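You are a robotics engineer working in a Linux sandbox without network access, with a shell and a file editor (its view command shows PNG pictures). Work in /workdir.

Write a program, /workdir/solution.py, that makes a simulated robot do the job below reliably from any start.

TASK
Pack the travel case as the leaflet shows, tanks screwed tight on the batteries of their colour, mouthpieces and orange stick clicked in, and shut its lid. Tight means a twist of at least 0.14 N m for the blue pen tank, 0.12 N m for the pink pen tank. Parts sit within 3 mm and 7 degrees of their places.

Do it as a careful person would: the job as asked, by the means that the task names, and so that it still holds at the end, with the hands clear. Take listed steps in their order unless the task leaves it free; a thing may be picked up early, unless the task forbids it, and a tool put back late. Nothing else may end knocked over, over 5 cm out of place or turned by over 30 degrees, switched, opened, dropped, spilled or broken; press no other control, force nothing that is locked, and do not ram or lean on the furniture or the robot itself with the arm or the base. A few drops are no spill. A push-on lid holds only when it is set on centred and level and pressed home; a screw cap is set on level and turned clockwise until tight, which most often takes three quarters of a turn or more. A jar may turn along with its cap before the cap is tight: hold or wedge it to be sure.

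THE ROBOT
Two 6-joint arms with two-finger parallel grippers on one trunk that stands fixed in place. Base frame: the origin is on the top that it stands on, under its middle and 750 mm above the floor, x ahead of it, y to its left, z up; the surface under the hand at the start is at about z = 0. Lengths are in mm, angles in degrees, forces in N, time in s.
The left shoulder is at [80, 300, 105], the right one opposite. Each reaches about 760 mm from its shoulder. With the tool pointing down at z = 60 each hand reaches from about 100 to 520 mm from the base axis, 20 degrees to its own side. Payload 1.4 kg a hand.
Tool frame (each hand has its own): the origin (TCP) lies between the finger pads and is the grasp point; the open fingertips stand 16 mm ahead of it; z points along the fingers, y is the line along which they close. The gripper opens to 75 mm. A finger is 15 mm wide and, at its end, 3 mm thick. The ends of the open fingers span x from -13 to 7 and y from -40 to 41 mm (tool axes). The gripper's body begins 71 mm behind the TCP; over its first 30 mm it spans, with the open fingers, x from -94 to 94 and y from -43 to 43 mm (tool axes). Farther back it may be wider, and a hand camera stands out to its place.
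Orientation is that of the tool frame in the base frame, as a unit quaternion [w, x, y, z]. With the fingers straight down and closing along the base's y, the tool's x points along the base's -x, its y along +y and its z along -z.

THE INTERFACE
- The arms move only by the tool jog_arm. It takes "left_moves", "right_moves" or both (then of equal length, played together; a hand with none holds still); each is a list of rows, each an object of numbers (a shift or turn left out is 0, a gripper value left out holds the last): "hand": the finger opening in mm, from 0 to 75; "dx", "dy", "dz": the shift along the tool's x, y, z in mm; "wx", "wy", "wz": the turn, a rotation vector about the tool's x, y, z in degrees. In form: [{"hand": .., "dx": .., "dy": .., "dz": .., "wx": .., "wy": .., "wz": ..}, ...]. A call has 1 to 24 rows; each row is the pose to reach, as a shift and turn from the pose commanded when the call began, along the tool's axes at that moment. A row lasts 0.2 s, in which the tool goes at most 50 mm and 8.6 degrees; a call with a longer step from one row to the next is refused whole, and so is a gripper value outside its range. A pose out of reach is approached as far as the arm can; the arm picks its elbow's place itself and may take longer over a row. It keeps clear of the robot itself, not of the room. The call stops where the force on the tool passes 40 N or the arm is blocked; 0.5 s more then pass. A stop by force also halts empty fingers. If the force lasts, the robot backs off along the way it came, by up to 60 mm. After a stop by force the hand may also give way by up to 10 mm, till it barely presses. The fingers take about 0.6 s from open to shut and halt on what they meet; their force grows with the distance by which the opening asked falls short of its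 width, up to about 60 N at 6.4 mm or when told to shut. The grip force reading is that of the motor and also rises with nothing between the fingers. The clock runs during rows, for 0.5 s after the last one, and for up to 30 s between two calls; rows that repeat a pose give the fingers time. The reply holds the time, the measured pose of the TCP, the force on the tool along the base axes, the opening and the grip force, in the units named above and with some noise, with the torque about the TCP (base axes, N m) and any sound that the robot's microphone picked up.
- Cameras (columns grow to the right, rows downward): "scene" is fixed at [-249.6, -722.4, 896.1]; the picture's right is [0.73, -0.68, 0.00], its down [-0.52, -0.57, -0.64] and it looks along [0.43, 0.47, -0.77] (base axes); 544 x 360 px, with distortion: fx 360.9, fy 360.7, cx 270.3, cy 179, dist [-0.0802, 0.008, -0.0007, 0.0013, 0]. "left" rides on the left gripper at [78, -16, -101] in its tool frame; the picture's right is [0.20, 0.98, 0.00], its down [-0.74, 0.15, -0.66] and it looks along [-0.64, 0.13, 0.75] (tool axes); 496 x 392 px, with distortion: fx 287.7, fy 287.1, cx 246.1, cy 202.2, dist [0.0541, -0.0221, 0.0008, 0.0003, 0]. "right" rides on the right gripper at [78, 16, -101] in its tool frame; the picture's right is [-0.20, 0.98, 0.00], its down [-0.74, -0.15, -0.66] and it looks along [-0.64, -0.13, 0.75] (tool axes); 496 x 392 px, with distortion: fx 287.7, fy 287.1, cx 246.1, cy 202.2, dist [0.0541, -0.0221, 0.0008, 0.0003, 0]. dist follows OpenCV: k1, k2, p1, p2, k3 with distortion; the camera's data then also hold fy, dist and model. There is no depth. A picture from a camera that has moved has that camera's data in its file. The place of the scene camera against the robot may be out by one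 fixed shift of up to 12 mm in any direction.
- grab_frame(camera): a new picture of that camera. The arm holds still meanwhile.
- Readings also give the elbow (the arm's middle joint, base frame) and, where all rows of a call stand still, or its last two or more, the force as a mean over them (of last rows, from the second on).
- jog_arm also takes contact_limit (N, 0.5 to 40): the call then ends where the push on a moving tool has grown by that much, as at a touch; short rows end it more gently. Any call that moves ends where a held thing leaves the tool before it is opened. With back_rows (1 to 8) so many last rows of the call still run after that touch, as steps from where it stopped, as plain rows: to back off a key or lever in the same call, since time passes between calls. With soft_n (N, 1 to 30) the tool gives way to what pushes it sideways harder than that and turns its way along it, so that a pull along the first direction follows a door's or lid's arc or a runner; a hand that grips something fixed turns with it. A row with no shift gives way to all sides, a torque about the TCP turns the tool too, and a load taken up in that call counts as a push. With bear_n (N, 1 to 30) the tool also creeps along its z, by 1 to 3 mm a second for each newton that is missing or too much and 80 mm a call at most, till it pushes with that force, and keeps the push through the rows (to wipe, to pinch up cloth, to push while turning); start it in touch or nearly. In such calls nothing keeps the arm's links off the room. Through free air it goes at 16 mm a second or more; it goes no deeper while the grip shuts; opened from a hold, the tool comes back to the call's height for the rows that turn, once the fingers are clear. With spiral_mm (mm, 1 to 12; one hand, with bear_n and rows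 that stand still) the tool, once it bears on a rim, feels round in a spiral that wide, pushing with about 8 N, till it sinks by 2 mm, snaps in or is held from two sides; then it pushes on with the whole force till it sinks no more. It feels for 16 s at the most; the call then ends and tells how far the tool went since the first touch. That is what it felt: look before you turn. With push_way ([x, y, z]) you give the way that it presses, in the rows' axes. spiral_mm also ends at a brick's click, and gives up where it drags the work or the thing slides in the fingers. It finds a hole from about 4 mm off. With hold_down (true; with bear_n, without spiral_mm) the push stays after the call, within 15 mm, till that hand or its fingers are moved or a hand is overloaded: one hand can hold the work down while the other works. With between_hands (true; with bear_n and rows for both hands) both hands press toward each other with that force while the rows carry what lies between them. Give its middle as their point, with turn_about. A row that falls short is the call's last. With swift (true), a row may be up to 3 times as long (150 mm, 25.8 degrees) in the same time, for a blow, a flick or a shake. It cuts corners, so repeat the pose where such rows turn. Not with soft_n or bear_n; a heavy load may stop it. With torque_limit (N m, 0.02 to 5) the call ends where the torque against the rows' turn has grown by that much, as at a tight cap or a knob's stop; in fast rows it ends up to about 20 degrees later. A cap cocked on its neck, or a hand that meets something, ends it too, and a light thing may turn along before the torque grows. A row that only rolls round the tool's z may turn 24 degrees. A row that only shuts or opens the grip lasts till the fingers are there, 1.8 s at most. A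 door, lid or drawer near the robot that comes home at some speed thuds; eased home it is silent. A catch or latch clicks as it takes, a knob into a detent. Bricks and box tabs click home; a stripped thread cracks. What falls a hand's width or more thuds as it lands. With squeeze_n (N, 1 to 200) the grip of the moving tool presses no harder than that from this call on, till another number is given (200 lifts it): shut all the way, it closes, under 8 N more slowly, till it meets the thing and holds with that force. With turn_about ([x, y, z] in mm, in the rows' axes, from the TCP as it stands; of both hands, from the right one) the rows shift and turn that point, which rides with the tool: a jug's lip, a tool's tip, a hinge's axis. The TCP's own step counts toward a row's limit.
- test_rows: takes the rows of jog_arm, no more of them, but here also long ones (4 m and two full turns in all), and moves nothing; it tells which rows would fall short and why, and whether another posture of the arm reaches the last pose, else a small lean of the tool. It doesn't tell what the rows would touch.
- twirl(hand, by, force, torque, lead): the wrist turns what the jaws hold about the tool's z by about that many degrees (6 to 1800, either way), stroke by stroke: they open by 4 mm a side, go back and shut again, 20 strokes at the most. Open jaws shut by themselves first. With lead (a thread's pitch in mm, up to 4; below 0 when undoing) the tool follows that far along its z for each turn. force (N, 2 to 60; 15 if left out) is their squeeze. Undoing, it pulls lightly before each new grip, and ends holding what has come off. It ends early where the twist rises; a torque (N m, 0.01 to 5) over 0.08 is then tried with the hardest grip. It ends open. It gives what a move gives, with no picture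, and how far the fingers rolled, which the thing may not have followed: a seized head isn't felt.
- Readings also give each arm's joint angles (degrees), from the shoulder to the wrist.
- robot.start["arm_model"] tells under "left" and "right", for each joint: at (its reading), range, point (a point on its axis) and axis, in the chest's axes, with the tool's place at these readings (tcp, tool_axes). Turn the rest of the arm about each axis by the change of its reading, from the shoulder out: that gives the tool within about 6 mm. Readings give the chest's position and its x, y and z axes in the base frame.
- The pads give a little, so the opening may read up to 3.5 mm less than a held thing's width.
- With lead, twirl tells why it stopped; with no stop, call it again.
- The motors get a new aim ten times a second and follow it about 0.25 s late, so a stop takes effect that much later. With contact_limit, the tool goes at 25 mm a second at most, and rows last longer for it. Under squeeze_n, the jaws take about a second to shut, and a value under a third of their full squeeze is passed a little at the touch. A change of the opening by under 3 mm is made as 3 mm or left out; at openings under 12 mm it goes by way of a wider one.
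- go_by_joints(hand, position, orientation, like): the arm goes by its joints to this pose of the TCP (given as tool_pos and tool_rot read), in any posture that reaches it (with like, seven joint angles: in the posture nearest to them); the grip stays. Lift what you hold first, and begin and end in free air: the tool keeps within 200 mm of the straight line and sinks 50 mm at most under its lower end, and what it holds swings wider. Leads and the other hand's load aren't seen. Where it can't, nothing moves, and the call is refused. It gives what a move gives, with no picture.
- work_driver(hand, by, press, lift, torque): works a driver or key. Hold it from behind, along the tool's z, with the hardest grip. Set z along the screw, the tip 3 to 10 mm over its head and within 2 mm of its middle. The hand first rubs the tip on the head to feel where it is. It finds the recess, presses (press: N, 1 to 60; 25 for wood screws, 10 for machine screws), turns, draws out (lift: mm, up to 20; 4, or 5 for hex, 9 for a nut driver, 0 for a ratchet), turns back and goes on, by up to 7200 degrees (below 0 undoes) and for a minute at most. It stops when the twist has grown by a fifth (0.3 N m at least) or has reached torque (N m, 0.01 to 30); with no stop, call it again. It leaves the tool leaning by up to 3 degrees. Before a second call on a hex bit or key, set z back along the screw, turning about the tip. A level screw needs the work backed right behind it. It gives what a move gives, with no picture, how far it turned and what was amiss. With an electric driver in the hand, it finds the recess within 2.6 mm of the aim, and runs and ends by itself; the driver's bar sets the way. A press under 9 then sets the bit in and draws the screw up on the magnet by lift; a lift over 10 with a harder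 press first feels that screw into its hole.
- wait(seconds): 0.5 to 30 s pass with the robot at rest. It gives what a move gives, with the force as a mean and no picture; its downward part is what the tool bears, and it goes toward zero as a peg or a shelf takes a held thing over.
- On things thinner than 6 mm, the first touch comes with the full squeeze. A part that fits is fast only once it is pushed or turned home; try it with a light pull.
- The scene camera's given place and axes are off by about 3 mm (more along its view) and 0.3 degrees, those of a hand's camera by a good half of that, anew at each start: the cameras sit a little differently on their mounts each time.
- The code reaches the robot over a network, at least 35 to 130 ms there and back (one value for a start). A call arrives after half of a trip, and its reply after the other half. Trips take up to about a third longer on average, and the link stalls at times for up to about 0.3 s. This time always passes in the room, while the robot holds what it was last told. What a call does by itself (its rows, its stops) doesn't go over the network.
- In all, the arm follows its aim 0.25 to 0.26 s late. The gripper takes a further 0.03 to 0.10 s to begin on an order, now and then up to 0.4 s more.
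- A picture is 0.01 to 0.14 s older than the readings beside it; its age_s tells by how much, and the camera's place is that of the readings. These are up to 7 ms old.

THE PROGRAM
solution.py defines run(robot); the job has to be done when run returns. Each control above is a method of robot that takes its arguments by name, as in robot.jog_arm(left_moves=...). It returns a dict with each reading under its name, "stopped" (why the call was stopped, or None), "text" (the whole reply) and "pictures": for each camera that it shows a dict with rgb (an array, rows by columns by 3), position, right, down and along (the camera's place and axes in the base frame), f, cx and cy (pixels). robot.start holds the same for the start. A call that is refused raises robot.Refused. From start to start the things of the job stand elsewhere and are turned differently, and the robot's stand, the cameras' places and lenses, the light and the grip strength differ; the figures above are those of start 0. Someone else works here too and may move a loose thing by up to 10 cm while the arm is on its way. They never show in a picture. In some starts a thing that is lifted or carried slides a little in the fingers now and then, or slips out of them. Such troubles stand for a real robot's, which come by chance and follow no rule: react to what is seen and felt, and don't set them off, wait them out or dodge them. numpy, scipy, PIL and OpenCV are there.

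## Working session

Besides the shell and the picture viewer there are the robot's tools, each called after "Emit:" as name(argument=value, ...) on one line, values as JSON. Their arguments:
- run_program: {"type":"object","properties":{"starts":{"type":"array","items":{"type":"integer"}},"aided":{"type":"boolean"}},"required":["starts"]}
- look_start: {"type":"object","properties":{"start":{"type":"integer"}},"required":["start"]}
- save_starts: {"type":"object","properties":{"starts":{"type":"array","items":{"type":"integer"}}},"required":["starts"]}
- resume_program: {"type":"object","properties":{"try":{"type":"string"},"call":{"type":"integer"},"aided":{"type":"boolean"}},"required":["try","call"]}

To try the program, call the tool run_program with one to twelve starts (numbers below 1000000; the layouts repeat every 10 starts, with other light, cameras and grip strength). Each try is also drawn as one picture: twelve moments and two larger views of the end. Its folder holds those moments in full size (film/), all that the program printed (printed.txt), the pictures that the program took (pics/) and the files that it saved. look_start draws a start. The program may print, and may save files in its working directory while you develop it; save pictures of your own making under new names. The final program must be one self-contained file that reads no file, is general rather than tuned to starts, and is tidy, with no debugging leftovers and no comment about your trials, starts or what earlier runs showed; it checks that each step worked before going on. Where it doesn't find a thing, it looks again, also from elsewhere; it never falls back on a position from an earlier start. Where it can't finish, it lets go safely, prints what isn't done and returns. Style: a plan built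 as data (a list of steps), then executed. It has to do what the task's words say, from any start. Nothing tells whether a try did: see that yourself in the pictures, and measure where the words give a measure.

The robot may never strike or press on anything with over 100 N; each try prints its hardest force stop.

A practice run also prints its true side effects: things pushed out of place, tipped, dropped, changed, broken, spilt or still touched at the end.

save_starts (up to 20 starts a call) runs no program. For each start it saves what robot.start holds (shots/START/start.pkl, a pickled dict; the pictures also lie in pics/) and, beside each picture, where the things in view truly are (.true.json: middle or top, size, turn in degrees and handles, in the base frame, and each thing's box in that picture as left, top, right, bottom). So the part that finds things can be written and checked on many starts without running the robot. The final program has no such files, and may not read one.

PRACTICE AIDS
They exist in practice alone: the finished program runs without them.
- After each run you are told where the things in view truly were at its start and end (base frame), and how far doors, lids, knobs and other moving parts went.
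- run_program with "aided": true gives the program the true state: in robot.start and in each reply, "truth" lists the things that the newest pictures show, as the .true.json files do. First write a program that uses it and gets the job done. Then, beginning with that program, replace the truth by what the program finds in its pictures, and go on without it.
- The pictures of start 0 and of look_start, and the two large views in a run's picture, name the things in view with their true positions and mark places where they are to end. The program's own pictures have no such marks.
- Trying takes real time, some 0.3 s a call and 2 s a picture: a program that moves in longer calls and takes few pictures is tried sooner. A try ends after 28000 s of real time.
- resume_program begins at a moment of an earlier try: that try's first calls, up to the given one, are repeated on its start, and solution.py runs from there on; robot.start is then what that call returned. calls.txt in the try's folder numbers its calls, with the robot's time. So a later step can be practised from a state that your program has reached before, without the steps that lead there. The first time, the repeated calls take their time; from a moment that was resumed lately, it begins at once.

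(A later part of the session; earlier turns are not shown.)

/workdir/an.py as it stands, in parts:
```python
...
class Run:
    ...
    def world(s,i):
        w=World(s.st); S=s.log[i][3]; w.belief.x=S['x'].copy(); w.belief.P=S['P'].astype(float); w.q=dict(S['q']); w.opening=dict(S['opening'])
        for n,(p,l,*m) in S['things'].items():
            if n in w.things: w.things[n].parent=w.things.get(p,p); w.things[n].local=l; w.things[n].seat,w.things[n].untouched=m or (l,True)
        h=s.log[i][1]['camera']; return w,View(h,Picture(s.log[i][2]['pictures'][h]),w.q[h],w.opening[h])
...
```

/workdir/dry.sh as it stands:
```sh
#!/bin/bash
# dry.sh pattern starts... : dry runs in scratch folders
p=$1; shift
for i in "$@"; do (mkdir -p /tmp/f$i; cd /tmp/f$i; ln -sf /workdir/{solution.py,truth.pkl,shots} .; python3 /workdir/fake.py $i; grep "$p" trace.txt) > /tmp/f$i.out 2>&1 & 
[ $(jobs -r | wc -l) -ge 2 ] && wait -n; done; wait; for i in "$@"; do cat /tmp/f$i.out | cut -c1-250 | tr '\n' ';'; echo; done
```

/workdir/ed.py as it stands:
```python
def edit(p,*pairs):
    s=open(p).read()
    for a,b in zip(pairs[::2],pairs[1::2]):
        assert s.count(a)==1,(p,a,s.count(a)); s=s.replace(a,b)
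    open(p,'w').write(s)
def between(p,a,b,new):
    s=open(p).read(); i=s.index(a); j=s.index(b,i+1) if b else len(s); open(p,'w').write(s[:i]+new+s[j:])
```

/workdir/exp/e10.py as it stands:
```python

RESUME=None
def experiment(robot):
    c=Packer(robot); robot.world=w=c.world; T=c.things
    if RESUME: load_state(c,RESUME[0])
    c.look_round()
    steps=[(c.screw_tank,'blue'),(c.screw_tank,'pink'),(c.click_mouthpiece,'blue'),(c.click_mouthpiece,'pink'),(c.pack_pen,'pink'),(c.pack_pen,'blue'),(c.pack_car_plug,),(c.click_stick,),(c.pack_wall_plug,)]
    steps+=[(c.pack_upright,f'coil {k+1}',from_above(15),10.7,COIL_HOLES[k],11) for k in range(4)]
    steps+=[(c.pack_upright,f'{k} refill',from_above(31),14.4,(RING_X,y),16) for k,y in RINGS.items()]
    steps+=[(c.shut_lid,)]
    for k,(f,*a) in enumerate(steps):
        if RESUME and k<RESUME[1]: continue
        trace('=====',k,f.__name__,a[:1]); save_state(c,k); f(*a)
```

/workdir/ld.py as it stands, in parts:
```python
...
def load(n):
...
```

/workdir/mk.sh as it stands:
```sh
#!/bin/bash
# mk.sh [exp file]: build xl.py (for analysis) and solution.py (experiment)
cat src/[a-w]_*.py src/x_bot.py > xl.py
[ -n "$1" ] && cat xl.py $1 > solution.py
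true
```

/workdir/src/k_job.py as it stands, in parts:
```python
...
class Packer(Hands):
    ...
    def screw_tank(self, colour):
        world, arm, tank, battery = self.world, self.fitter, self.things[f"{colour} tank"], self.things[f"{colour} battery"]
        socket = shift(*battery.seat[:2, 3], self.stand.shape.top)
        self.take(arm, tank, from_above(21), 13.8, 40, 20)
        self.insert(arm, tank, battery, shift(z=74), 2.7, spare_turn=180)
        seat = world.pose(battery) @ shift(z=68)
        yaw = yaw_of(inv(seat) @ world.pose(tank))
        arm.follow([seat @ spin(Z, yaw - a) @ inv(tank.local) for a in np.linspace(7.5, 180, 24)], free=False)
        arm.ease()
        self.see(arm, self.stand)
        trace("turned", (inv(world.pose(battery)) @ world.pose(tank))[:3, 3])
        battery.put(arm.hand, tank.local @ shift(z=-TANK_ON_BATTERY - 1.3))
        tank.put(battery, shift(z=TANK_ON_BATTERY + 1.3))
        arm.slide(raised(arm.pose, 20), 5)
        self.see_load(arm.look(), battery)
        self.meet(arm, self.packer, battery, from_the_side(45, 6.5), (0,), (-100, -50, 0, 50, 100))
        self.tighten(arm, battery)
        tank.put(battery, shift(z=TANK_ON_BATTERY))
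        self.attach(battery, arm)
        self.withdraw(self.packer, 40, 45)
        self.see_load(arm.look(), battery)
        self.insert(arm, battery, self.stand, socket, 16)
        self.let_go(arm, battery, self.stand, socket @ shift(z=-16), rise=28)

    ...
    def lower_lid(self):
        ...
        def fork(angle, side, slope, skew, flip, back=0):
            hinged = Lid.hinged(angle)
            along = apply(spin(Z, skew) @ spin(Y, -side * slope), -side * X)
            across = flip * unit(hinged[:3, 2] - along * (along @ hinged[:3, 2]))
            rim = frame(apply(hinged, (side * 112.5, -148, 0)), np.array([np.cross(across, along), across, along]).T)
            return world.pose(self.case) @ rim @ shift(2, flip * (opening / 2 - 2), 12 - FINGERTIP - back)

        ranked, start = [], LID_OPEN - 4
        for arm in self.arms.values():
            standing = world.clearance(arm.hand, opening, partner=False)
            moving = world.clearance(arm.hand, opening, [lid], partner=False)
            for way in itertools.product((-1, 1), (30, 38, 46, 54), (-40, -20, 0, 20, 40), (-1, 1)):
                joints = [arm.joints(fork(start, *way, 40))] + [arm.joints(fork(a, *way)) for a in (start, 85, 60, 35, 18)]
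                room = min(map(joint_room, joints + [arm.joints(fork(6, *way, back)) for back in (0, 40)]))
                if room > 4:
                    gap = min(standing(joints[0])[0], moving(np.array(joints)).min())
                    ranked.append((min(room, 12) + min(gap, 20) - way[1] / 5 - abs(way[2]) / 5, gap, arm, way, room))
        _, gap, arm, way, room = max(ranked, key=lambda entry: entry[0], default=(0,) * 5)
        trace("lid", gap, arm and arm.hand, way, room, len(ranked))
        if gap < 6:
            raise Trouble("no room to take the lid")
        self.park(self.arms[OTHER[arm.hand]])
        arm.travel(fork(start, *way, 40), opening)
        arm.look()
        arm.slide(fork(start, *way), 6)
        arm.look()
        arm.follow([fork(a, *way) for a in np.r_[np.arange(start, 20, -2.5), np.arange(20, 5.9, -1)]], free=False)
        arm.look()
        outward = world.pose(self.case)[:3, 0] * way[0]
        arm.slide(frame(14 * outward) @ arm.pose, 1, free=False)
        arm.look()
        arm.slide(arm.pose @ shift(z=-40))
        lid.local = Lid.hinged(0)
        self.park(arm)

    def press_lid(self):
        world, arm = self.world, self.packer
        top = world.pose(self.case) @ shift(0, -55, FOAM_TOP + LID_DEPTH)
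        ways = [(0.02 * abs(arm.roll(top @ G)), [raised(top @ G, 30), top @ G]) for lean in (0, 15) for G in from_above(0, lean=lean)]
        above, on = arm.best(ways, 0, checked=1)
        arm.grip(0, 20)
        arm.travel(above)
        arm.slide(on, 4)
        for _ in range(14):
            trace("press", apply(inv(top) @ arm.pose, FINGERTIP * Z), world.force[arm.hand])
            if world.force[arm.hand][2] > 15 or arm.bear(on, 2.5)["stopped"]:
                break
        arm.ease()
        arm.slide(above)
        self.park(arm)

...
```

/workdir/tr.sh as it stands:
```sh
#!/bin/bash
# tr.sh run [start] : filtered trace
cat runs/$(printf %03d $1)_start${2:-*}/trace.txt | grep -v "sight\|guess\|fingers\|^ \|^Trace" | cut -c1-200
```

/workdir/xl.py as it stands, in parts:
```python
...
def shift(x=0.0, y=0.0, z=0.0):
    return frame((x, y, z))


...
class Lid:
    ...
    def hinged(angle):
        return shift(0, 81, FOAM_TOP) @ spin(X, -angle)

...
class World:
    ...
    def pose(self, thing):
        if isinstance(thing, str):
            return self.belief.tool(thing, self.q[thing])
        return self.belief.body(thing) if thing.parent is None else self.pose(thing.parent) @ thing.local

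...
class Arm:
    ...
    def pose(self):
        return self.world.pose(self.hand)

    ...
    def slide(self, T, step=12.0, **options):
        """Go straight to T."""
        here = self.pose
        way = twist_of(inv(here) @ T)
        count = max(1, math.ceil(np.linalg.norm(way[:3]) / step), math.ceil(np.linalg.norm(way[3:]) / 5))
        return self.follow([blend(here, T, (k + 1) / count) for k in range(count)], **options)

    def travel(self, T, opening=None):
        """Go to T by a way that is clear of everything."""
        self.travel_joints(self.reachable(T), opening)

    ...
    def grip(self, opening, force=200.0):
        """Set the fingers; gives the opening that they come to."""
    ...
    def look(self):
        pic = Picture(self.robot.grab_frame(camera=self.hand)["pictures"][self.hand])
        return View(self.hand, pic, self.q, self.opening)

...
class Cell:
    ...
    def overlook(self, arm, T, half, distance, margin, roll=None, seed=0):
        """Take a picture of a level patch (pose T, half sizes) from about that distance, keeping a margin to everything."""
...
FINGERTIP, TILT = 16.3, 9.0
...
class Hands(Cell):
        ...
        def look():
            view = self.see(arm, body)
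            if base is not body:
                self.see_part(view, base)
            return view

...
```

Emit:
run_program(starts=[0,2,7], aided=true)

```text
start 0: the program ran to its end; ended at 185 s after 74 calls; force stops 0; side effects: none; picture: runs/025_start0/film.png
truly, at the start (base frame, mm): travel case middle [213.0, -240.0, 11.0], turned -87.0 degrees; blue pen battery middle [207.0, 108.0, 41.0], turned -92.0 degrees; pink pen battery middle [205.0, 58.0, 41.0], turned -92.0 degrees; white wall plug middle [192.0, -17.0, 27.0], turned 178.0 degrees; short car plug middle [132.0, -492.0, 21.0], turned -178.0 degrees; tobacco refill middle [231.0, -511.0, 27.0], turned -88.0 degrees; brass pen coil middle [179.0, -421.0, 18.0], turned -88.0 degrees; menthol refill middle [227.0, -420.0, 27.0], turned -88.0 degrees; brass pen coil middle [180.0, -467.0, 18.0], turned -88.0 degrees; vanilla refill middle [229.0, -465.0, 27.0], turned -88.0 degrees; brass pen coil middle [182.0, -513.0, 18.0], turned -88.0 degrees; cherry refill middle [233.0, -557.0, 27.0], turned -88.0 degrees; brass pen coil middle [184.0, -559.0, 18.0], turned -88.0 degrees; blue pen tank middle [158.0, 60.0, 31.0], turned -92.0 degrees; pink pen tank middle [160.0, 110.0, 31.0], turned -92.0 degrees; orange charging stick middle [117.0, -14.0, 29.0], turned 178.0 degrees
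truly, at the end (base frame, mm): travel case middle [213.0, -240.0, 11.0], turned -87.0 degrees; white wall plug middle [192.0, -17.0, 27.0], turned 178.0 degrees; short car plug middle [132.0, -492.0, 21.0], turned -178.0 degrees; tobacco refill middle [231.0, -511.0, 27.0], turned -88.0 degrees; brass pen coil middle [179.0, -421.0, 18.0], turned -88.0 degrees; menthol refill middle [227.0, -420.0, 27.0], turned -88.0 degrees; brass pen coil middle [180.0, -467.0, 18.0], turned -88.0 degrees; vanilla refill middle [229.0, -465.0, 27.0], turned -88.0 degrees; brass pen coil middle [182.0, -513.0, 18.0], turned -88.0 degrees; cherry refill middle [233.0, -557.0, 27.0], turned -88.0 degrees; brass pen coil middle [184.0, -559.0, 18.0], turned -88.0 degrees; blue staff t-shirt middle [234.0, 350.0, 41.0], its own corners (two of the hem, then the upper outer ends) [[232.0, 481.0, 4.0], [257.0, 331.0, 2.0], [127.0, 446.0, 1.0], [298.0, 434.0, 1.0]], the middle of its top edge [208.0, 220.0, 7.0], 13% lying open; travel case lid middle [213.0, -240.0, 48.0], turned to -0.0 degrees (shut 0.0, open 112.0); refill holder middle [182.0, -490.0, 7.0], turned -88.0 degrees; travel case leaflet middle [514.0, 103.0, 133.0], turned -94.0 degrees; green towel middle [513.0, -532.0, 22.0], its own corners [[531.0, -416.0, 1.0], [486.0, -510.0, 1.0], [531.0, -682.0, 1.0], [633.0, -566.0, 1.0]], 22% lying open
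truly, parts that move: travel case lid turns from 0 (shut) to 112 (open) degrees: 112 at the start, -0 to 112 on the way, -0 at the end

start 2: the program ran to its end; ended at 165 s after 73 calls; force stops 0; side effects: none; picture: runs/025_start2/film.png
truly, at the start (base frame, mm): travel case middle [195.0, 41.0, 11.0], turned 97.0 degrees; blue pen battery middle [181.0, -315.0, 41.0], turned 96.0 degrees; pink pen battery middle [176.0, -266.0, 41.0], turned 96.0 degrees; white wall plug middle [177.0, -190.0, 27.0], turned 6.0 degrees; short car plug middle [279.0, 288.0, 21.0], turned -5.0 degrees; tobacco refill middle [183.0, 319.0, 27.0], turned 85.0 degrees; menthol refill middle [176.0, 227.0, 27.0], turned 85.0 degrees; brass pen coil middle [228.0, 269.0, 18.0], turned 85.0 degrees; vanilla refill middle [179.0, 273.0, 27.0], turned 85.0 degrees; brass pen coil middle [232.0, 315.0, 18.0], turned 85.0 degrees; cherry refill middle [187.0, 365.0, 27.0], turned 85.0 degrees; brass pen coil middle [236.0, 361.0, 18.0], turned 85.0 degrees; blue pen tank middle [222.0, -260.0, 31.0], turned 96.0 degrees; pink pen tank middle [228.0, -310.0, 31.0], turned 96.0 degrees; orange charging stick middle [252.0, -181.0, 29.0], turned 6.0 degrees; refill holder middle [229.0, 292.0, 7.0], turned 85.0 degrees
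truly, at the end (base frame, mm): travel case middle [194.0, 42.0, 11.0], turned 97.0 degrees; blue pen battery middle [181.0, -315.0, 41.0], turned 96.0 degrees; pink pen battery middle [176.0, -266.0, 41.0], turned 96.0 degrees; white wall plug middle [177.0, -190.0, 27.0], turned 6.0 degrees; short car plug middle [279.0, 288.0, 21.0], turned -5.0 degrees; tobacco refill middle [183.0, 319.0, 27.0], turned 85.0 degrees; brass pen coil middle [224.0, 223.0, 18.0], turned 85.0 degrees; menthol refill middle [176.0, 227.0, 27.0], turned 85.0 degrees; brass pen coil middle [228.0, 269.0, 18.0], turned 85.0 degrees; vanilla refill middle [179.0, 273.0, 27.0], turned 85.0 degrees; brass pen coil middle [232.0, 315.0, 18.0], turned 85.0 degrees; cherry refill middle [187.0, 365.0, 27.0], turned 85.0 degrees; brass pen coil middle [236.0, 361.0, 18.0], turned 85.0 degrees; blue pen tank middle [222.0, -260.0, 31.0], turned 96.0 degrees; pink pen tank middle [228.0, -310.0, 31.0], turned 96.0 degrees; orange charging stick middle [252.0, -181.0, 29.0], turned 6.0 degrees
truly, parts that move: travel case lid turns from 0 (shut) to 112 (open) degrees: 112 at the start, 112 to 112 on the way, 112 at the end

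start 7: the program ran to its end; ended at 167 s after 75 calls; force stops 0; side effects: none; picture: runs/025_start7/film.png
truly, at the start (base frame, mm): travel case middle [201.0, -70.0, 11.0], turned 86.0 degrees; blue pen battery middle [182.0, -415.0, 41.0], turned 88.0 degrees; pink pen battery middle [184.0, -365.0, 41.0], turned 88.0 degrees; white wall plug middle [197.0, -290.0, 27.0], turned -2.0 degrees; short car plug middle [272.0, 196.0, 21.0], turned 3.0 degrees; tobacco refill middle [173.0, 214.0, 27.0], turned 93.0 degrees; brass pen coil middle [227.0, 125.0, 18.0], turned 93.0 degrees; menthol refill middle [178.0, 122.0, 27.0], turned 93.0 degrees; brass pen coil middle [225.0, 171.0, 18.0], turned 93.0 degrees; vanilla refill middle [176.0, 168.0, 27.0], turned 93.0 degrees; brass pen coil middle [222.0, 217.0, 18.0], turned 93.0 degrees; cherry refill middle [171.0, 260.0, 27.0], turned 93.0 degrees; blue pen tank middle [231.0, -366.0, 31.0], turned 88.0 degrees; black mouthpiece middle [277.0, -418.0, 24.0], turned 88.0 degrees; pink pen tank middle [229.0, -416.0, 31.0], turned 88.0 degrees; black mouthpiece middle [279.0, -368.0, 24.0], turned 88.0 degrees
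truly, at the end (base frame, mm): travel case middle [192.0, -90.0, 11.0], turned 89.0 degrees; blue pen battery middle [182.0, -415.0, 41.0], turned 88.0 degrees; pink pen battery middle [184.0, -365.0, 41.0], turned 88.0 degrees; white wall plug middle [197.0, -290.0, 27.0], turned -2.0 degrees; short car plug middle [272.0, 196.0, 21.0], turned 3.0 degrees; tobacco refill middle [173.0, 214.0, 27.0], turned 93.0 degrees; brass pen coil middle [227.0, 125.0, 18.0], turned 93.0 degrees; menthol refill middle [178.0, 122.0, 27.0], turned 93.0 degrees; brass pen coil middle [225.0, 171.0, 18.0], turned 93.0 degrees; vanilla refill middle [176.0, 168.0, 27.0], turned 93.0 degrees; brass pen coil middle [222.0, 217.0, 18.0], turned 93.0 degrees; cherry refill middle [171.0, 260.0, 27.0], turned 93.0 degrees; blue pen tank middle [231.0, -366.0, 31.0], turned 88.0 degrees; black mouthpiece middle [277.0, -418.0, 24.0], turned 88.0 degrees; pink pen tank middle [229.0, -416.0, 31.0], turned 88.0 degrees; black mouthpiece middle [279.0, -368.0, 24.0], turned 88.0 degrees
```

```bash
cd /workdir && for s in 0 2 7; do echo == $s; ./tr.sh 25 $s; grep '!' runs/025_start$s/trace.txt; ls runs/025_start$s/pics | tail -4; done; cat mont.py
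```

```text
== 0
49 lid 21.61 left [-1 30 0 1] 29.78 15
58    ! jog_arm [[heard thud]]
66 press [-1.05 -0.52 2.20] [-0.80 -0.70 7.10]
67 press [-0.63 -0.24 1.96] [-0.60 2.20 9.30]
68 press [-0.74 -0.46 1.34] [-0.20 0.40 11.50]
69 press [-0.93 -0.55 1.37] [-1.10 -1.10 13.90]
70 press [-0.89 -0.41 1.21] [-3.40 -3.10 15.60]
58    ! jog_arm [[heard thud]]
076_left.json
076_left.png
079_left.json
079_left.png
== 2
44 lid 20.44 right [-1 46 0 1] 28.60 22
53    ! jog_arm [[heard thud]]
60 press [0.64 -0.96 0.89] [0.30 -2.20 2.60]
61 press [0.53 -0.64 0.64] [-3.00 2.70 3.90]
62 press [0.10 0.53 0.69] [-0.90 1.90 5.60]
63 press [0.02 0.65 0.68] [1.00 1.10 7.20]
64 press [0.08 0.34 0.38] [-0.40 1.20 9.70]
65 press [0.38 0.00 0.36] [-1.10 2.30 10.50]
66 press [0.38 0.00 0.26] [-1.80 1.60 11.40]
67 press [-0.13 0.75 0.15] [-1.20 3.70 13.20]
68 press [0.01 0.25 0.25] [-1.60 2.00 14.00]
69 press [0.25 -0.28 0.15] [-1.50 1.60 17.10]
53    ! jog_arm [[heard thud]]
070_right.json
070_right.png
072_right.json
072_right.png
== 7
42 lid 20.06 left [1 46 -20 -1] 30.04 19
53    ! jog_arm [[heard thud]]
58 press [1.48 -0.54 1.75] [1.00 -1.90 3.00]
59 press [1.26 -0.17 1.45] [0.50 -0.40 3.50]
60 press [1.16 -0.10 1.34] [1.10 0.30 5.70]
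61 press [1.17 -0.29 1.15] [1.50 -2.00 6.80]
62 press [1.06 0.02 0.85] [-0.60 2.30 6.70]
63 press [0.89 -0.05 0.67] [0.30 1.90 8.00]
64 press [1.30 -0.77 0.85] [-2.50 1.90 8.40]
65 press [0.75 0.17 0.74] [1.70 -1.90 10.80]
66 press [0.65 0.26 0.54] [1.20 -0.20 12.60]
67 press [1.17 -0.38 0.32] [2.50 -1.10 14.70]
68 press [0.62 0.56 0.21] [-1.10 3.00 12.30]
69 press [0.52 0.55 0.01] [-0.70 2.80 13.80]
70 press [0.96 -0.22 -0.60] [-2.80 4.10 13.90]
71 press [0.64 0.14 -0.70] [-0.80 2.50 15.10]
53    ! jog_arm [[heard thud]]
068_left.json
068_left.png
070_left.json
070_left.png
import sys,cv2,numpy as np
# mont.py out cols scale flip files...
out,cols,sc,flip=sys.argv[1],int(sys.argv[2]),float(sys.argv[3]),int(sys.argv[4])
ims=[]
for f in sys.argv[5:]:
    im=cv2.imread(f)
    if flip: im=im[::-1,::-1].copy()
    im=cv2.resize(im,None,fx=sc,fy=sc,interpolation=cv2.INTER_CUBIC if sc>1 else cv2.INTER_AREA)
    cv2.putText(im,f.split('/')[-1][:-4],(4,14),0,0.5,(0,255,255),1); ims.append(im)
H=max(i.shape[0] for i in ims);W=max(i.shape[1] for i in ims)
ims=[cv2.copyMakeBorder(i,0,H-i.shape[0],0,W-i.shape[1],0) for i in ims]
while len(ims)%cols: ims.append(np.zeros_like(ims[0]))
cv2.imwrite(out,np.vstack([np.hstack(ims[i:i+cols]) for i in range(0,len(ims),cols)]))
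```

View /workdir/runs/025_start2/film.png

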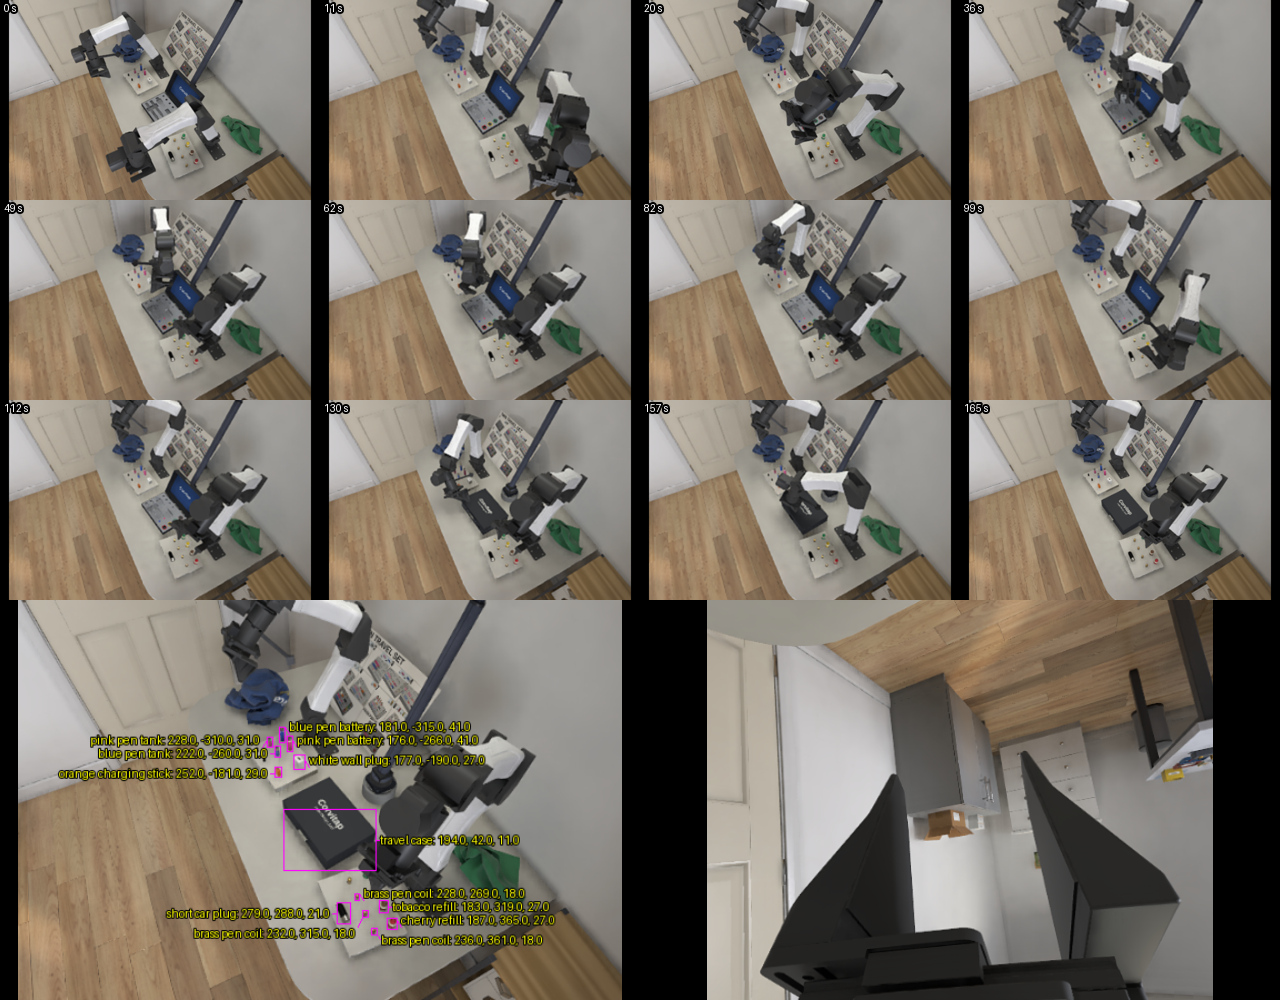

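```bash
cd /workdir && for s in 0 2 7; do ls runs/025_start$s/pics/*.png | tail -4; done > /tmp/l; python3 mont.py /tmp/m.png 4 0.62 1 $(cat /tmp/l); grep -n "" runs/025_start7/calls.txt | sed -n 60,80p | cut -c1-150; python3 - <<'E'
import pickle
for s in (0,2,7):
    st,log=pickle.load(open(f'runs/025_start{s}/log.pkl','rb'))
    for i,e in enumerate(log):
        if i>42 and i<62:
            r=e[2]
            if e[0]=='grab_frame': print(s,i,'pic',[(t['name'],t.get('centre'),t.get('now')) for t in r.get('truth',[]) if t['name'].startswith('travel case') and 'leaf' not in t['name']])
            else:
                h='left' if 'left_moves' in e[1] else 'right'
                print(s,i,h,len(e[1][h+'_moves']),r[h+'_force'],r.get('heard'),r['stopped'])
E
```

```text
60:60 150.8 s jog_arm
61:61 151.6 s jog_arm
62:62 152.3 s jog_arm
63:63 153.1 s jog_arm
64:64 153.9 s jog_arm
65:65 154.6 s jog_arm
66:66 155.4 s jog_arm
67:67 156.2 s jog_arm
68:68 157.0 s jog_arm
69:69 157.7 s jog_arm
70:70 158.5 s jog_arm
71:71 159.3 s jog_arm
72:72 160.0 s jog_arm
73:73 160.8 s jog_arm
74:74 162.0 s jog_arm
75:75 166.8 s jog_arm
0 43 pic [('travel case', [213.0, -240.0, 11.0], None)]
0 44 right 11 [-0.9, -1.3, -1.1] None None
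0 45 pic [('travel case', [213.0, -240.0, 11.0], None)]
0 46 right 22 [-0.9, -0.8, -1.1] None None
0 47 pic [('travel case', [213.0, -240.0, 11.0], None)]
0 48 right 14 [0.3, -0.1, -0.6] None None
0 49 left 23 [0.4, 1.4, 1.2] None None
0 50 pic [('travel case', [213.0, -240.0, 11.0], None), ('travel case lid', [349.0, -233.0, 88.0], 112.0)]
0 51 left 7 [-1.6, 1.4, -0.3] None None
0 52 pic [('travel case', [213.0, -240.0, 11.0], None), ('travel case lid', [349.0, -233.0, 88.0], 112.0)]
0 53 left 24 [1.3, -0.2, 1.5] None None
0 54 left 24 [1.0, 0.0, 0.6] None None
0 55 left 3 [0.2, -1.9, 1.2] None None
0 56 pic [('travel case', [213.0, -240.0, 11.0], None), ('travel case lid', [216.0, -240.0, 57.0], 6.5)]
0 57 left 15 [-0.2, -1.7, -1.0] thud None
0 58 pic [('travel case', [213.0, -240.0, 11.0], None), ('travel case lid', [213.0, -240.0, 48.0], -0.0)]
0 59 left 4 [-0.8, -3.7, -1.0] None None
0 60 left 24 [-0.6, -0.8, -2.1] None None
0 61 left 5 [2.2, -2.1, 3.8] None None
2 43 left 13 [0.5, 0.1, -1.1] None None
2 44 right 20 [2.1, 0.5, 2.4] None None
2 45 pic [('travel case', [195.0, 41.0, 11.0], None)]
2 46 right 7 [0.5, -0.8, 1.1] None None
2 47 pic [('travel case', [195.0, 41.0, 11.0], None)]
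2 48 right 24 [-1.6, -0.5, 0.3] None None
2 49 right 24 [0.2, 0.4, 1.1] None None
2 50 right 3 [1.4, 0.0, 0.2] None None
2 51 pic [('travel case', [194.0, 42.0, 11.0], None)]
2 52 right 14 [1.2, 0.9, 0.8] thud None
2 53 pic [('travel case', [194.0, 42.0, 11.0], None)]
2 54 right 4 [-0.4, 1.4, -2.0] None None
2 55 right 14 [0.5, 0.1, -1.0] None None
2 56 left 1 [-0.7, 0.3, -1.7] None None
2 57 left 1 [-0.8, -0.4, -2.0] None None
2 58 left 15 [-1.2, 3.9, -0.4] None None
2 59 left 8 [0.3, -2.2, 2.6] None None
2 60 left 1 [-3.0, 2.7, 3.9] None None
2 61 left 1 [-0.9, 1.9, 5.6] None None
7 43 pic [('travel case', [201.0, -70.0, 11.0], None)]
7 44 left 7 [2.5, 1.2, 2.1] None None
7 45 pic [('travel case', [201.0, -70.0, 11.0], None)]
7 46 left 24 [-0.4, 7.2, 7.4] None None
7 47 left 24 [0.6, -0.6, 0.8] None None
7 48 left 3 [-6.3, 1.3, -1.3] None None
7 49 pic [('travel case', [192.0, -90.0, 11.0], None)]
7 50 left 15 [-4.0, -0.5, -1.6] None None
7 51 pic [('travel case', [192.0, -90.0, 11.0], None)]
7 52 left 4 [0.0, -1.2, -1.4] thud None
7 53 left 15 [2.2, 1.3, 5.1] None None
7 54 left 1 [-0.1, 1.0, 0.5] None None
7 55 left 1 [-0.5, 0.0, 0.3] None None
7 56 left 21 [1.6, -3.1, 1.6] None None
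7 57 left 8 [1.0, -1.9, 3.0] None None
7 58 left 1 [0.5, -0.4, 3.5] None None
7 59 left 1 [1.1, 0.3, 5.7] None None
7 60 left 1 [1.5, -2.0, 6.8] None None
7 61 left 1 [-0.6, 2.3, 6.7] None None
```

View /tmp/m.png

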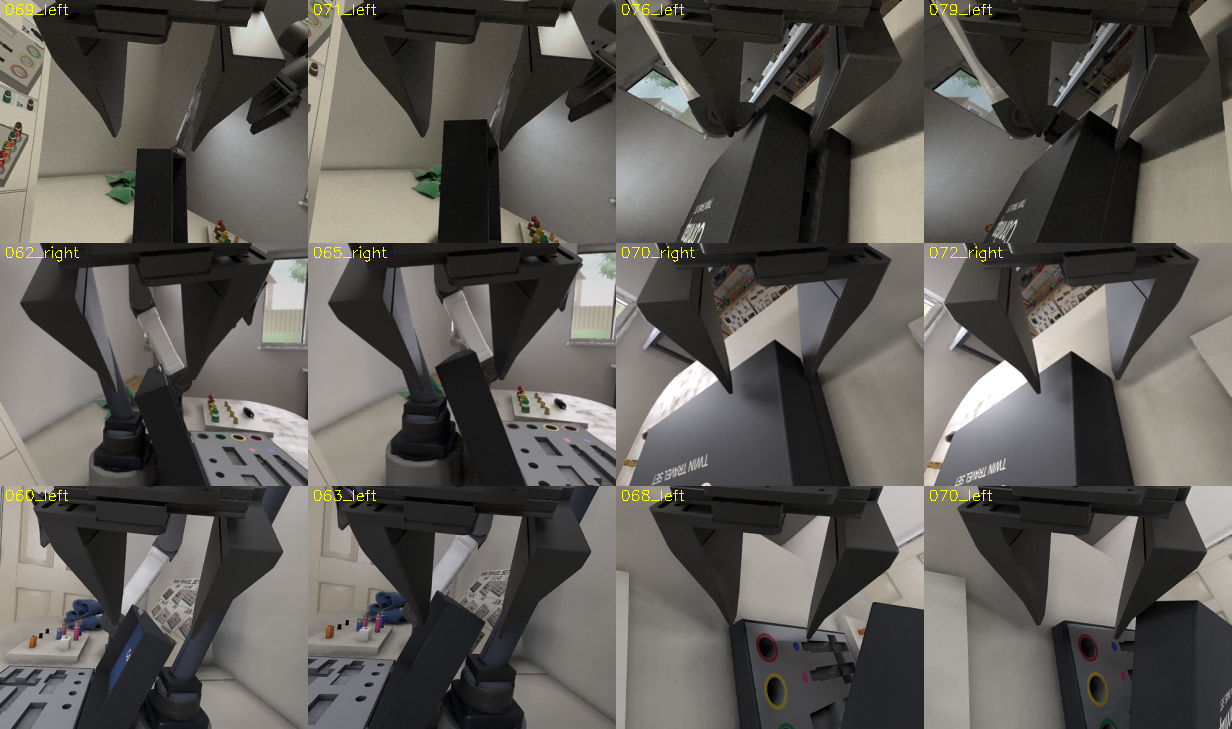

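```bash
cd /workdir && cat src/b_vis.py src/c_shapes.py
```

```text
# ---------------------------------------------------------------- pictures and edge fitting

class Picture:
    """One picture with its lens, and the camera's pose as the robot reads it."""

    def __init__(self, data):
        self.rgb = np.asarray(data["rgb"], np.float32)
        self.height, self.width = self.rgb.shape[:2]
        self.f = vec(data["f"], data.get("fy", data["f"]))
        self.c = vec(data["cx"], data["cy"])
        self.dist = np.asarray(data.get("dist", np.zeros(5)), float)
        axes = np.array([data["right"], data["down"], data["along"]], float).T
        self.pose = frame(data["position"], Rotation.from_matrix(axes).as_matrix())
        self.smooth = cv2.GaussianBlur(self.rgb, (0, 0), 0.6)

    def pixels(self, pts):
        """Pixels of points in the camera's frame."""
        depth = np.maximum(pts[..., 2], 1.0)
        x, y = np.clip(pts[..., 0] / depth, -1.4, 1.4), np.clip(pts[..., 1] / depth, -1.4, 1.4)
        k1, k2, p1, p2, k3 = self.dist
        r2 = np.minimum(x * x + y * y, 1.6)
        k = 1 + r2 * (k1 + r2 * (k2 + r2 * k3))
        return np.stack([x * k + 2 * p1 * x * y + p2 * (r2 + 2 * x * x),
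                         y * k + p1 * (r2 + 2 * y * y) + 2 * p2 * x * y], -1) * self.f + self.c

    def rays(self, uv):
        K = np.array([[self.f[0], 0, self.c[0]], [0, self.f[1], self.c[1]], [0, 0, 1]])
        xy = cv2.undistortPoints(np.asarray(uv, float).reshape(-1, 1, 2), K, self.dist).reshape(-1, 2)
        return np.c_[xy, np.ones(len(xy))]

    def sample(self, uv, image=None):
        flat = uv.reshape(-1, 2).astype(np.float32)
        pad = -len(flat) % 1000
        flat = np.vstack([flat, np.zeros((pad, 2), np.float32)]).reshape(-1, 1000, 2)
        image = self.smooth if image is None else image
        out = cv2.remap(image, flat, None, cv2.INTER_LINEAR, borderMode=cv2.BORDER_REPLICATE)
        return out.reshape(-1, *image.shape[2:])[:uv.size // 2].reshape(uv.shape[:-1] + image.shape[2:])

    def frames(self, pts):
        """Which points of the camera's frame lie inside the picture."""
        uv = self.pixels(pts)
        return (pts[..., 2] > 20) & (uv > 3).all(-1) & (uv[..., 0] < self.width - 4) & (uv[..., 1] < self.height - 4)


def edges(points, along, outward, change, slack=0.0):
    """Edge samples as rows: point, direction, the way out of the shape, the colour's change on that way, slack in pixels."""
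    points = np.atleast_2d(points)
    return np.hstack([points] + [np.broadcast_to(a, points.shape) for a in (along, outward, change)] + [0 * points[:, :1] + slack])


def straight_edge(a, b, outward, change, step=2.5, trim=1.0, slack=0.0):
    a, b = np.asarray(a, float), np.asarray(b, float)
    length = np.linalg.norm(b - a)
    s = np.linspace(trim, length - trim, max(2, round(length / step)))
    return edges(a + np.outer(s, (b - a) / length), (b - a) / length, outward, change, slack)


def round_edge(centre, radius, change, count=24):
    a = np.arange(count) * 2 * np.pi / count
    out = np.c_[np.cos(a), np.sin(a), 0 * a]
    return edges(np.asarray(centre) + radius * out, np.cross(Z, out), out, change)


def moved(T, E):
    R = T[:3, :3].T
    return np.hstack([apply(T, E[:, :3]), E[:, 3:6] @ R, E[:, 6:9] @ R, E[:, 9:]])


def edge_normals(pic, E):
    """Pixels of edge samples in the camera's frame, and their outward normals in the picture."""
    uv = pic.pixels(E[:, :3])
    t = pic.pixels(E[:, :3] + 0.1 * E[:, 3:6]) - uv
    n = np.c_[-t[:, 1], t[:, 0]] / (np.linalg.norm(t, axis=1, keepdims=True) + 1e-12)
    side = np.sum((pic.pixels(E[:, :3] + 0.1 * E[:, 6:9]) - uv) * n, 1)
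    return uv, n * np.where(side < 0, -1.0, 1.0)[:, None]


def edge_response(pic, uv, n, change, reach):
    """For each sample, how well the picture shows its change of colour at each half pixel along the normal."""
    s = np.arange(-reach - 1, reach + 1.01, 0.5)
    across, along = uv[:, None] + n[:, None] * s[None, :, None], n[:, None, ::-1] * vec(1, -1)
    colours = sum(pic.sample(across + k * along) for k in (-1.2, 0, 1.2)) / 3
    step = colours[:, 4:] - colours[:, :-4]
    size = np.linalg.norm(change, axis=1)
    known = size > 0
    way = change / np.maximum(size, 1e-9)[:, None]
    slope = np.where(known[:, None], np.einsum("nkc,nc->nk", step, way), np.linalg.norm(step, axis=2))
    light = np.maximum(colours[:, 4:], colours[:, :-4]).max(2) + 15
    return s[2:-2], slope, slope / light


def find_edges(pic, E, reach, least=0.04):
    """The picture's edge points that match edge samples given in the camera's frame."""
    uv, n = edge_normals(pic, E)
    s, slope, contrast = edge_response(pic, uv, n, E[:, 9:12], reach)
    peak = (slope[:, 1:-1] >= slope[:, :-2]) & (slope[:, 1:-1] > slope[:, 2:]) & (contrast[:, 1:-1] > least)
    merit = peak * np.sqrt(np.clip(contrast[:, 1:-1], 0, 0.5)) * np.exp(-0.5 * (s[1:-1] / (0.7 * reach)) ** 2)
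    k, rows = merit.argmax(1) + 1, np.arange(len(E))
    a, b, c = slope[rows, k - 1], slope[rows, k], slope[rows, k + 1]
    found = merit.max(1) > 0
    offset = s[k] + 0.25 * np.clip((a - c) / np.minimum(a - 2 * b + c, -1e-6), -1, 1)
    return uv + n * offset[:, None], n, found * np.clip(contrast[rows, k] / 0.25, 0, 1)


class Fit:
    """A body's pose in the camera's frame, what the picture tells of it (in the body's axes), and the share of edges met."""

    def __init__(self, pose, info, share, count):
        self.pose, self.info, self.share, self.count = pose, info, share, count


def fit_pose(pic, outline, start, prior_info, prior=None, reaches=(8, 5, 3, 2, 2)):
    """Move a body from start till its outline(pose) lies on the picture's edges, held near prior by prior_info."""
    pose, prior = start, start if prior is None else prior
    info, share, count = np.zeros((6, 6)), 0.0, 0
    nudges = [twist(0.01 * e) for e in np.eye(6)]
    for reach in reaches:
        E = outline(pose)
        if len(E) < 6:
            return Fit(pose, np.zeros((6, 6)), 0.0, 0)
        target, n, weight = find_edges(pic, moved(pose, E), reach)
        for scale in (0.5 * reach, 0.35 * reach, 0.25 * reach):
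            uv = pic.pixels(apply(pose, E[:, :3]))
            J = np.array([np.sum((pic.pixels(apply(pose @ D, E[:, :3])) - uv) * n, 1) / 0.01 for D in nudges]).T
            miss = np.sum((target - uv) * n, 1)
            w = weight / (1 + (miss / (scale + 2 * E[:, 12])) ** 2) ** 2 / (EDGE_NOISE + E[:, 12] / 2) ** 2
            info = J.T @ (J * w[:, None])
            pull = prior_info @ twist_of(inv(prior) @ pose)
            pose = pose @ twist(np.linalg.solve(info + prior_info, J.T @ (w * miss) - pull))
        met = (weight > 0) & (np.abs(miss) < 0.8 + E[:, 12])
        share, count = float(met.mean()), int(met.sum())
    return Fit(pose, info, share, count)


def sweep(pic, hidden, E, pose, mm, deg, count=3):
    """Poses, up to so far from pose in its own plane, at which the picture best bears the edges out."""
    E = E[::1 + len(E) // 250]
    _, n = edge_normals(pic, moved(pose, E))
    step = max(2.5 * np.median(apply(pose, E[:, :3])[:, 2]) / pic.f[0], mm / 14)
    grid = np.arange(-mm, mm + step / 2, step)
    moves = np.array([(x, y, yaw) for yaw in np.linspace(-deg, deg, 1 + 2 * round(deg / 2.5)) for x in grid for y in grid])
    poses = spin(Z, moves[:, 2])
    poses[:, :2, 3] = moves[:, :2]
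    uv = pic.pixels(apply(pose @ poses, E[:, :3]))
    soft = cv2.GaussianBlur(pic.rgb, (0, 0), 1.2)
    inner, outer = pic.sample(uv - 2 * n, soft), pic.sample(uv + 2 * n, soft)
    size = np.linalg.norm(E[:, 9:12], axis=1)
    slope = np.where(size > 0, np.sum((outer - inner) * E[:, 9:12], 2) / np.maximum(size, 1e-9), np.linalg.norm(outer - inner, axis=2))
    support = np.clip(slope / (np.maximum(inner, outer).max(2) + 15) / 0.15, 0, 1) * (pic.sample(uv, hidden) < 0.5)
    score, found = support.mean(1), []
    for _ in range(count):
        found.append(pose @ poses[score.argmax()])
        score[np.abs(moves[:, :2] - moves[score.argmax(), :2]).max(1) < 2.5 * step] = 0
    return found


def loose(*sigmas):
    return np.diag(1.0 / np.square(np.asarray(sigmas, float)))


EDGE_NOISE = 0.7


# ---------------------------------------------------------------- shapes

class Solid:
    """A convex body, kept as its corners and its bounding planes."""

    def __init__(self, corners, planes=None):
        self.corners = np.asarray(corners, float)
        if planes is None:
            planes = np.unique(ConvexHull(self.corners).equations.round(5), axis=0)
        self.planes = planes

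    def at(self, T):
        normals = self.planes[:, :3] @ T[:3, :3].T
        return Solid(apply(T, self.corners), np.c_[normals, self.planes[:, 3] - normals @ T[:3, 3]])

    def gap(self, pts):
        """A lower bound of the distance to each point; below zero inside."""
        return (pts @ self.planes[:, :3].T + self.planes[:, 3]).max(-1)

    def hides(self, pts, eye, grow):
        near = pts @ self.planes[:, :3].T + self.planes[:, 3] - grow
        far = self.planes[:, :3] @ eye + self.planes[:, 3] - grow
        cut = near / np.where(np.abs(near - far) < 1e-9, 1e-9, near - far)
        enter = np.where(near > 0, cut, 0).max(1)
        leave = np.where(far > 0, cut, 1).min(1)
        return (enter < leave) & ~((near > 0) & (far > 0)).any(1)


def box(x, y, z):
    return Solid([(a, b, c) for a in x for b in y for c in z])


def drum(z0, z1, r0, r1):
    a = np.arange(12) * np.pi / 6
    return Solid(np.vstack([np.c_[r * np.cos(a), r * np.sin(a), 0 * a + z] for r, z in ((r0, z0), (r1, z1))]))


def unhidden(E, eye, solids, grow):
    for solid in solids:
        E = E[~solid.hides(E[:, :3], eye, grow)]
    return E


NO_EDGES = np.zeros((0, 13))
ANY, LIGHTER = vec(0, 0, 0), vec(1, 1, 1)


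class Round:
    """A turned part along its z: sections (z0, z1, r0, r1, change at its outline), lines round it, and a bore on top."""

    def __init__(self, sections, spots, lines=(), bore=None):
        self.sections, self.spots, self.lines, self.bore = sections, spots, lines, bore
        self.length, self.thickness = sections[-1][1], 2 * max(s[2] for s in sections)
        self.solids = [drum(*s[:4]) for s in sections]
        profile = [(0, 0, None)]
        for z0, z1, r0, r1, change in sections:
            profile += [(r0, z0, change)] * (abs(r0 - profile[-1][0]) > 0.5) + [(r1, z1, change)]
        profile.append((0, self.length, None))
        normals = [unit((b[1] - a[1], a[0] - b[0])) for a, b in zip(profile, profile[1:])]
        self.corners = [(r, z, change, m, n) for (r, z, change), m, n in zip(profile[1:], normals, normals[1:])
                        if change is not None and m[0] * n[1] - m[1] * n[0] > 0.05]

    def outline(self, eye):
        far, way = max(math.hypot(eye[0], eye[1]), 1e-6), math.atan2(eye[1], eye[0])
        found, step = [NO_EDGES], 1.2 * np.linalg.norm(eye) / far

        def ring(r, z):
            E = round_edge(z * Z, r, ANY, round(12 + 3.5 * r))
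            return E, np.c_[E[:, 6:9] @ eye - r, np.full(len(E), eye[2] - z)]

        for z0, z1, r0, r1, change in self.sections:
            tangent = (r0 + (r1 - r0) / (z1 - z0) * (eye[2] - z0)) / far
            if change is not None and abs(tangent) < 0.95 and z1 - z0 > 1.5 * step:
                for a in (way - math.acos(tangent), way + math.acos(tangent)):
                    out = vec(math.cos(a), math.sin(a), 0)
                    found.append(straight_edge(r0 * out + z0 * Z, r1 * out + z1 * Z, out, change, step, step / 2, 1.0))
        for r, z, change, m, n in self.corners:
            E, sight = ring(r, z)
            E[:, 6:9], E[:, 9:12] = E[:, 6:9] * (m + n)[0] + Z * (m + n)[1], change
            found.append(E[(sight @ m > 0) != (sight @ n > 0)])
        for z, r, change in self.lines:
            E, sight = ring(r, z)
            E[:, 6:9], E[:, 9:12] = Z, change
            found.append(E[sight[:, 0] > 0.3 * np.linalg.norm(sight, axis=1)])
        if self.bore and eye[2] > self.length:
            found.append(round_edge(self.length * Z, self.bore, ANY, 14))
        return unhidden(np.vstack(found), eye, self.solids, -0.25)


def slab_outline(eye, half_x, half_y, z0, z1, change, bevel=0.0, step=1.5):
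    """The edges of an upright box that stand against what lies behind it."""
    half, middle = vec(half_x, half_y, (z1 - z0) / 2), Z * (z0 + z1) / 2
    found = [NO_EDGES]
    for k in range(3):
        i, j = (k + 1) % 3, (k + 2) % 3
        for a in (-1, 1):
            for b in (-1, 1):
                if (a * (eye - middle)[i] > half[i]) == (b * (eye - middle)[j] > half[j]):
                    continue
                along, corner = np.eye(3)[k], np.eye(3)[i] * a + np.eye(3)[j] * b
                centre = middle + corner * (half - bevel)
                out = unit(np.cross(along, eye - centre))
                out = out if out @ corner > 0 else -out
                run = along * (half[k] - bevel)
                found.append(straight_edge(centre + out * bevel - run, centre + out * bevel + run, out, change, step))
    return np.vstack(found)


def rim_edges(corners, z, change, step=2.5):
    """The sides of a flat outline whose corners run counter-clockwise."""
    pts = [vec(x, y, z) for x, y in corners]
    return np.vstack([straight_edge(a, b, np.cross(unit(b - a), Z), change, step)
                      for a, b in zip(pts, pts[1:] + pts[:1]) if np.linalg.norm(b - a) > 2.4])


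def oblong(x, y, half_x, half_y):
    return [(x - half_x, y - half_y), (x + half_x, y - half_y), (x + half_x, y + half_y), (x - half_x, y + half_y)]


class Block:
    """A square part along its z: boxes (half x, half y, z0, z1, bevel, change at its outline), and a slot on top."""

    def __init__(self, boxes, spots, slot=None):
        self.boxes, self.spots, self.slot = boxes, spots, slot
        self.length, self.thickness = boxes[-1][3], 2 * max(b[1] for b in boxes)
        self.solids = [box((-x, x), (-y, y), (z0, z1)) for x, y, z0, z1, _, _ in boxes]

    def outline(self, eye):
        found = [NO_EDGES]
        for i, (x, y, z0, z1, bevel, change) in enumerate(self.boxes):
            if change is not None:
                E = slab_outline(eye, x, y, z0, z1, change, bevel)
                found.append(unhidden(E, eye, self.solids[:i] + self.solids[i + 1:], 0.3))
        if self.slot and eye[2] > self.length:
            found.append(rim_edges(oblong(0, 0, *self.slot), self.length, LIGHTER, 1.2))
        return np.vstack(found)


# ---------------------------------------------------------------- the hand as its own camera sees it

def finger_solids(opening):
    found = []
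    for s in (-1, 1):
        def corners(*pts):
            return Solid([(x, s * (opening / 2 + t), z) for x, t, z in pts])
        kink = [(5.9, 0, -11), (5.9, 7.5, -11), (-31, 0, -11), (-31, 7.5, -11)]
        found += [corners((5.5, 0, 16.3), (5.5, 2.9, 16.3), (-7.5, 0, 16), (-7.5, 2.5, 16), *kink),
                  corners((6, 1, -56), (6, 26, -56), (-72, 1, -56), (-72, 26, -56), *kink)]
    return found


def finger_edges(opening, eye):
    found = []
    for s in (-1, 1):
        def side(a, b, outward, step, trim):
            a, b = (vec(x, s * (opening / 2 + t), z) for x, t, z in (a, b))
            found.append(straight_edge(a, b, outward, LIGHTER, step, trim))
        tip_in, tip_out, kink, heel = (5.52, 0.08, 16.26), (5.52, 2.87, 16.26), (5.85, 7.48, -11.22), (-7.72, -0.32, 14.65)
        side(tip_out, kink, s * Y, 3, 3)
        side(kink, (5.74, 21.31, -44), s * Y, 2.2, 4)
        side(tip_in, tip_out, Z, 0.9, 0.85)
        if opening / 2 - s * eye[1] > 6:
            side(tip_in, heel, -s * Y, 2.2, 2.6)
            side(heel, (-51.91, 2.36, -35), -s * Y, 4, 8)
    return np.vstack(found)


RAIL = box((-95, 10), (-90, 90), (-76, -53))
```

```bash
cd /workdir && python3 - <<'E'
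from ed import *
edit('src/k_job.py',
'''            return world.pose(self.case) @ rim @ shift(2, flip * (opening / 2 - 2), 12 - FINGERTIP - back)
''','''            overlap = 12 + opening * max(along @ hinged[:3, 2], 0)
            return world.pose(self.case) @ rim @ shift(2, flip * (opening / 2 - 2), overlap - FINGERTIP - back)
''',
'''fork(start, *way, 40))] +''','''fork(start, *way, 50))] +''',
'''        arm.travel(fork(start, *way, 40), opening)
        arm.look()
        arm.slide(fork(start, *way), 6)
        arm.look()
''','''        arm.travel(fork(start, *way, 50), opening)
        arm.slide(fork(start, *way), 6)
        arm.look()
''',
'''        arm.look()
        arm.slide(arm.pose @ shift(z=-40))
''','''        arm.slide(arm.pose @ shift(z=-40))
''',
'''        arm.grip(0, 20)
        arm.travel(above)
''','''        self.overlook(arm, world.pose(self.case), (110, 80), 300, 35)
        arm.grip(0, 20)
        arm.travel(above)
''')
E
./mk.sh exp/e10.py; time ./dry.sh " lid " 0 1 2 3 4 5 6 7 8 9
```

```text
line 1819, in run | line 1851, in experiment | line 1652, in screw_tank | line 1681, in tighten sol.Trouble: the tank doesn't come tight;0 calls 142 pics 38 robot s 282 cpu 8.4;
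line 1819, in run | line 1851, in experiment | line 1652, in screw_tank | line 1681, in tighten sol.Trouble: the tank doesn't come tight;1 calls 140 pics 38 robot s 271 cpu 7.9;
line 1819, in run | line 1851, in experiment | line 1652, in screw_tank | line 1681, in tighten sol.Trouble: the tank doesn't come tight;2 calls 147 pics 38 robot s 266 cpu 6.3;
line 1819, in run | line 1851, in experiment | line 1652, in screw_tank | line 1681, in tighten sol.Trouble: the tank doesn't come tight;3 calls 157 pics 38 robot s 284 cpu 7.1;
line 1819, in run | line 1851, in experiment | line 1652, in screw_tank | line 1681, in tighten sol.Trouble: the tank doesn't come tight;4 calls 144 pics 38 robot s 276 cpu 7.5;
line 1819, in run | line 1851, in experiment | line 1652, in screw_tank | line 1681, in tighten sol.Trouble: the tank doesn't come tight;5 calls 144 pics 38 robot s 284 cpu 7.8;
line 1819, in run | line 1851, in experiment | line 1652, in screw_tank | line 1681, in tighten sol.Trouble: the tank doesn't come tight;6 calls 149 pics 38 robot s 281 cpu 8.0;
line 1819, in run | line 1851, in experiment | line 1652, in screw_tank | line 1681, in tighten sol.Trouble: the tank doesn't come tight;7 calls 145 pics 38 robot s 273 cpu 6.9;
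line 1819, in run | line 1851, in experiment | line 1652, in screw_tank | line 1681, in tighten sol.Trouble: the tank doesn't come tight;8 calls 143 pics 38 robot s 277 cpu 8.1;
line 1819, in run | line 1851, in experiment | line 1652, in screw_tank | line 1681, in tighten sol.Trouble: the tank doesn't come tight;9 calls 142 pics 38 robot s 271 cpu 8.3;
real	0m41.387s
user	1m14.302s
sys	0m5.134s
```

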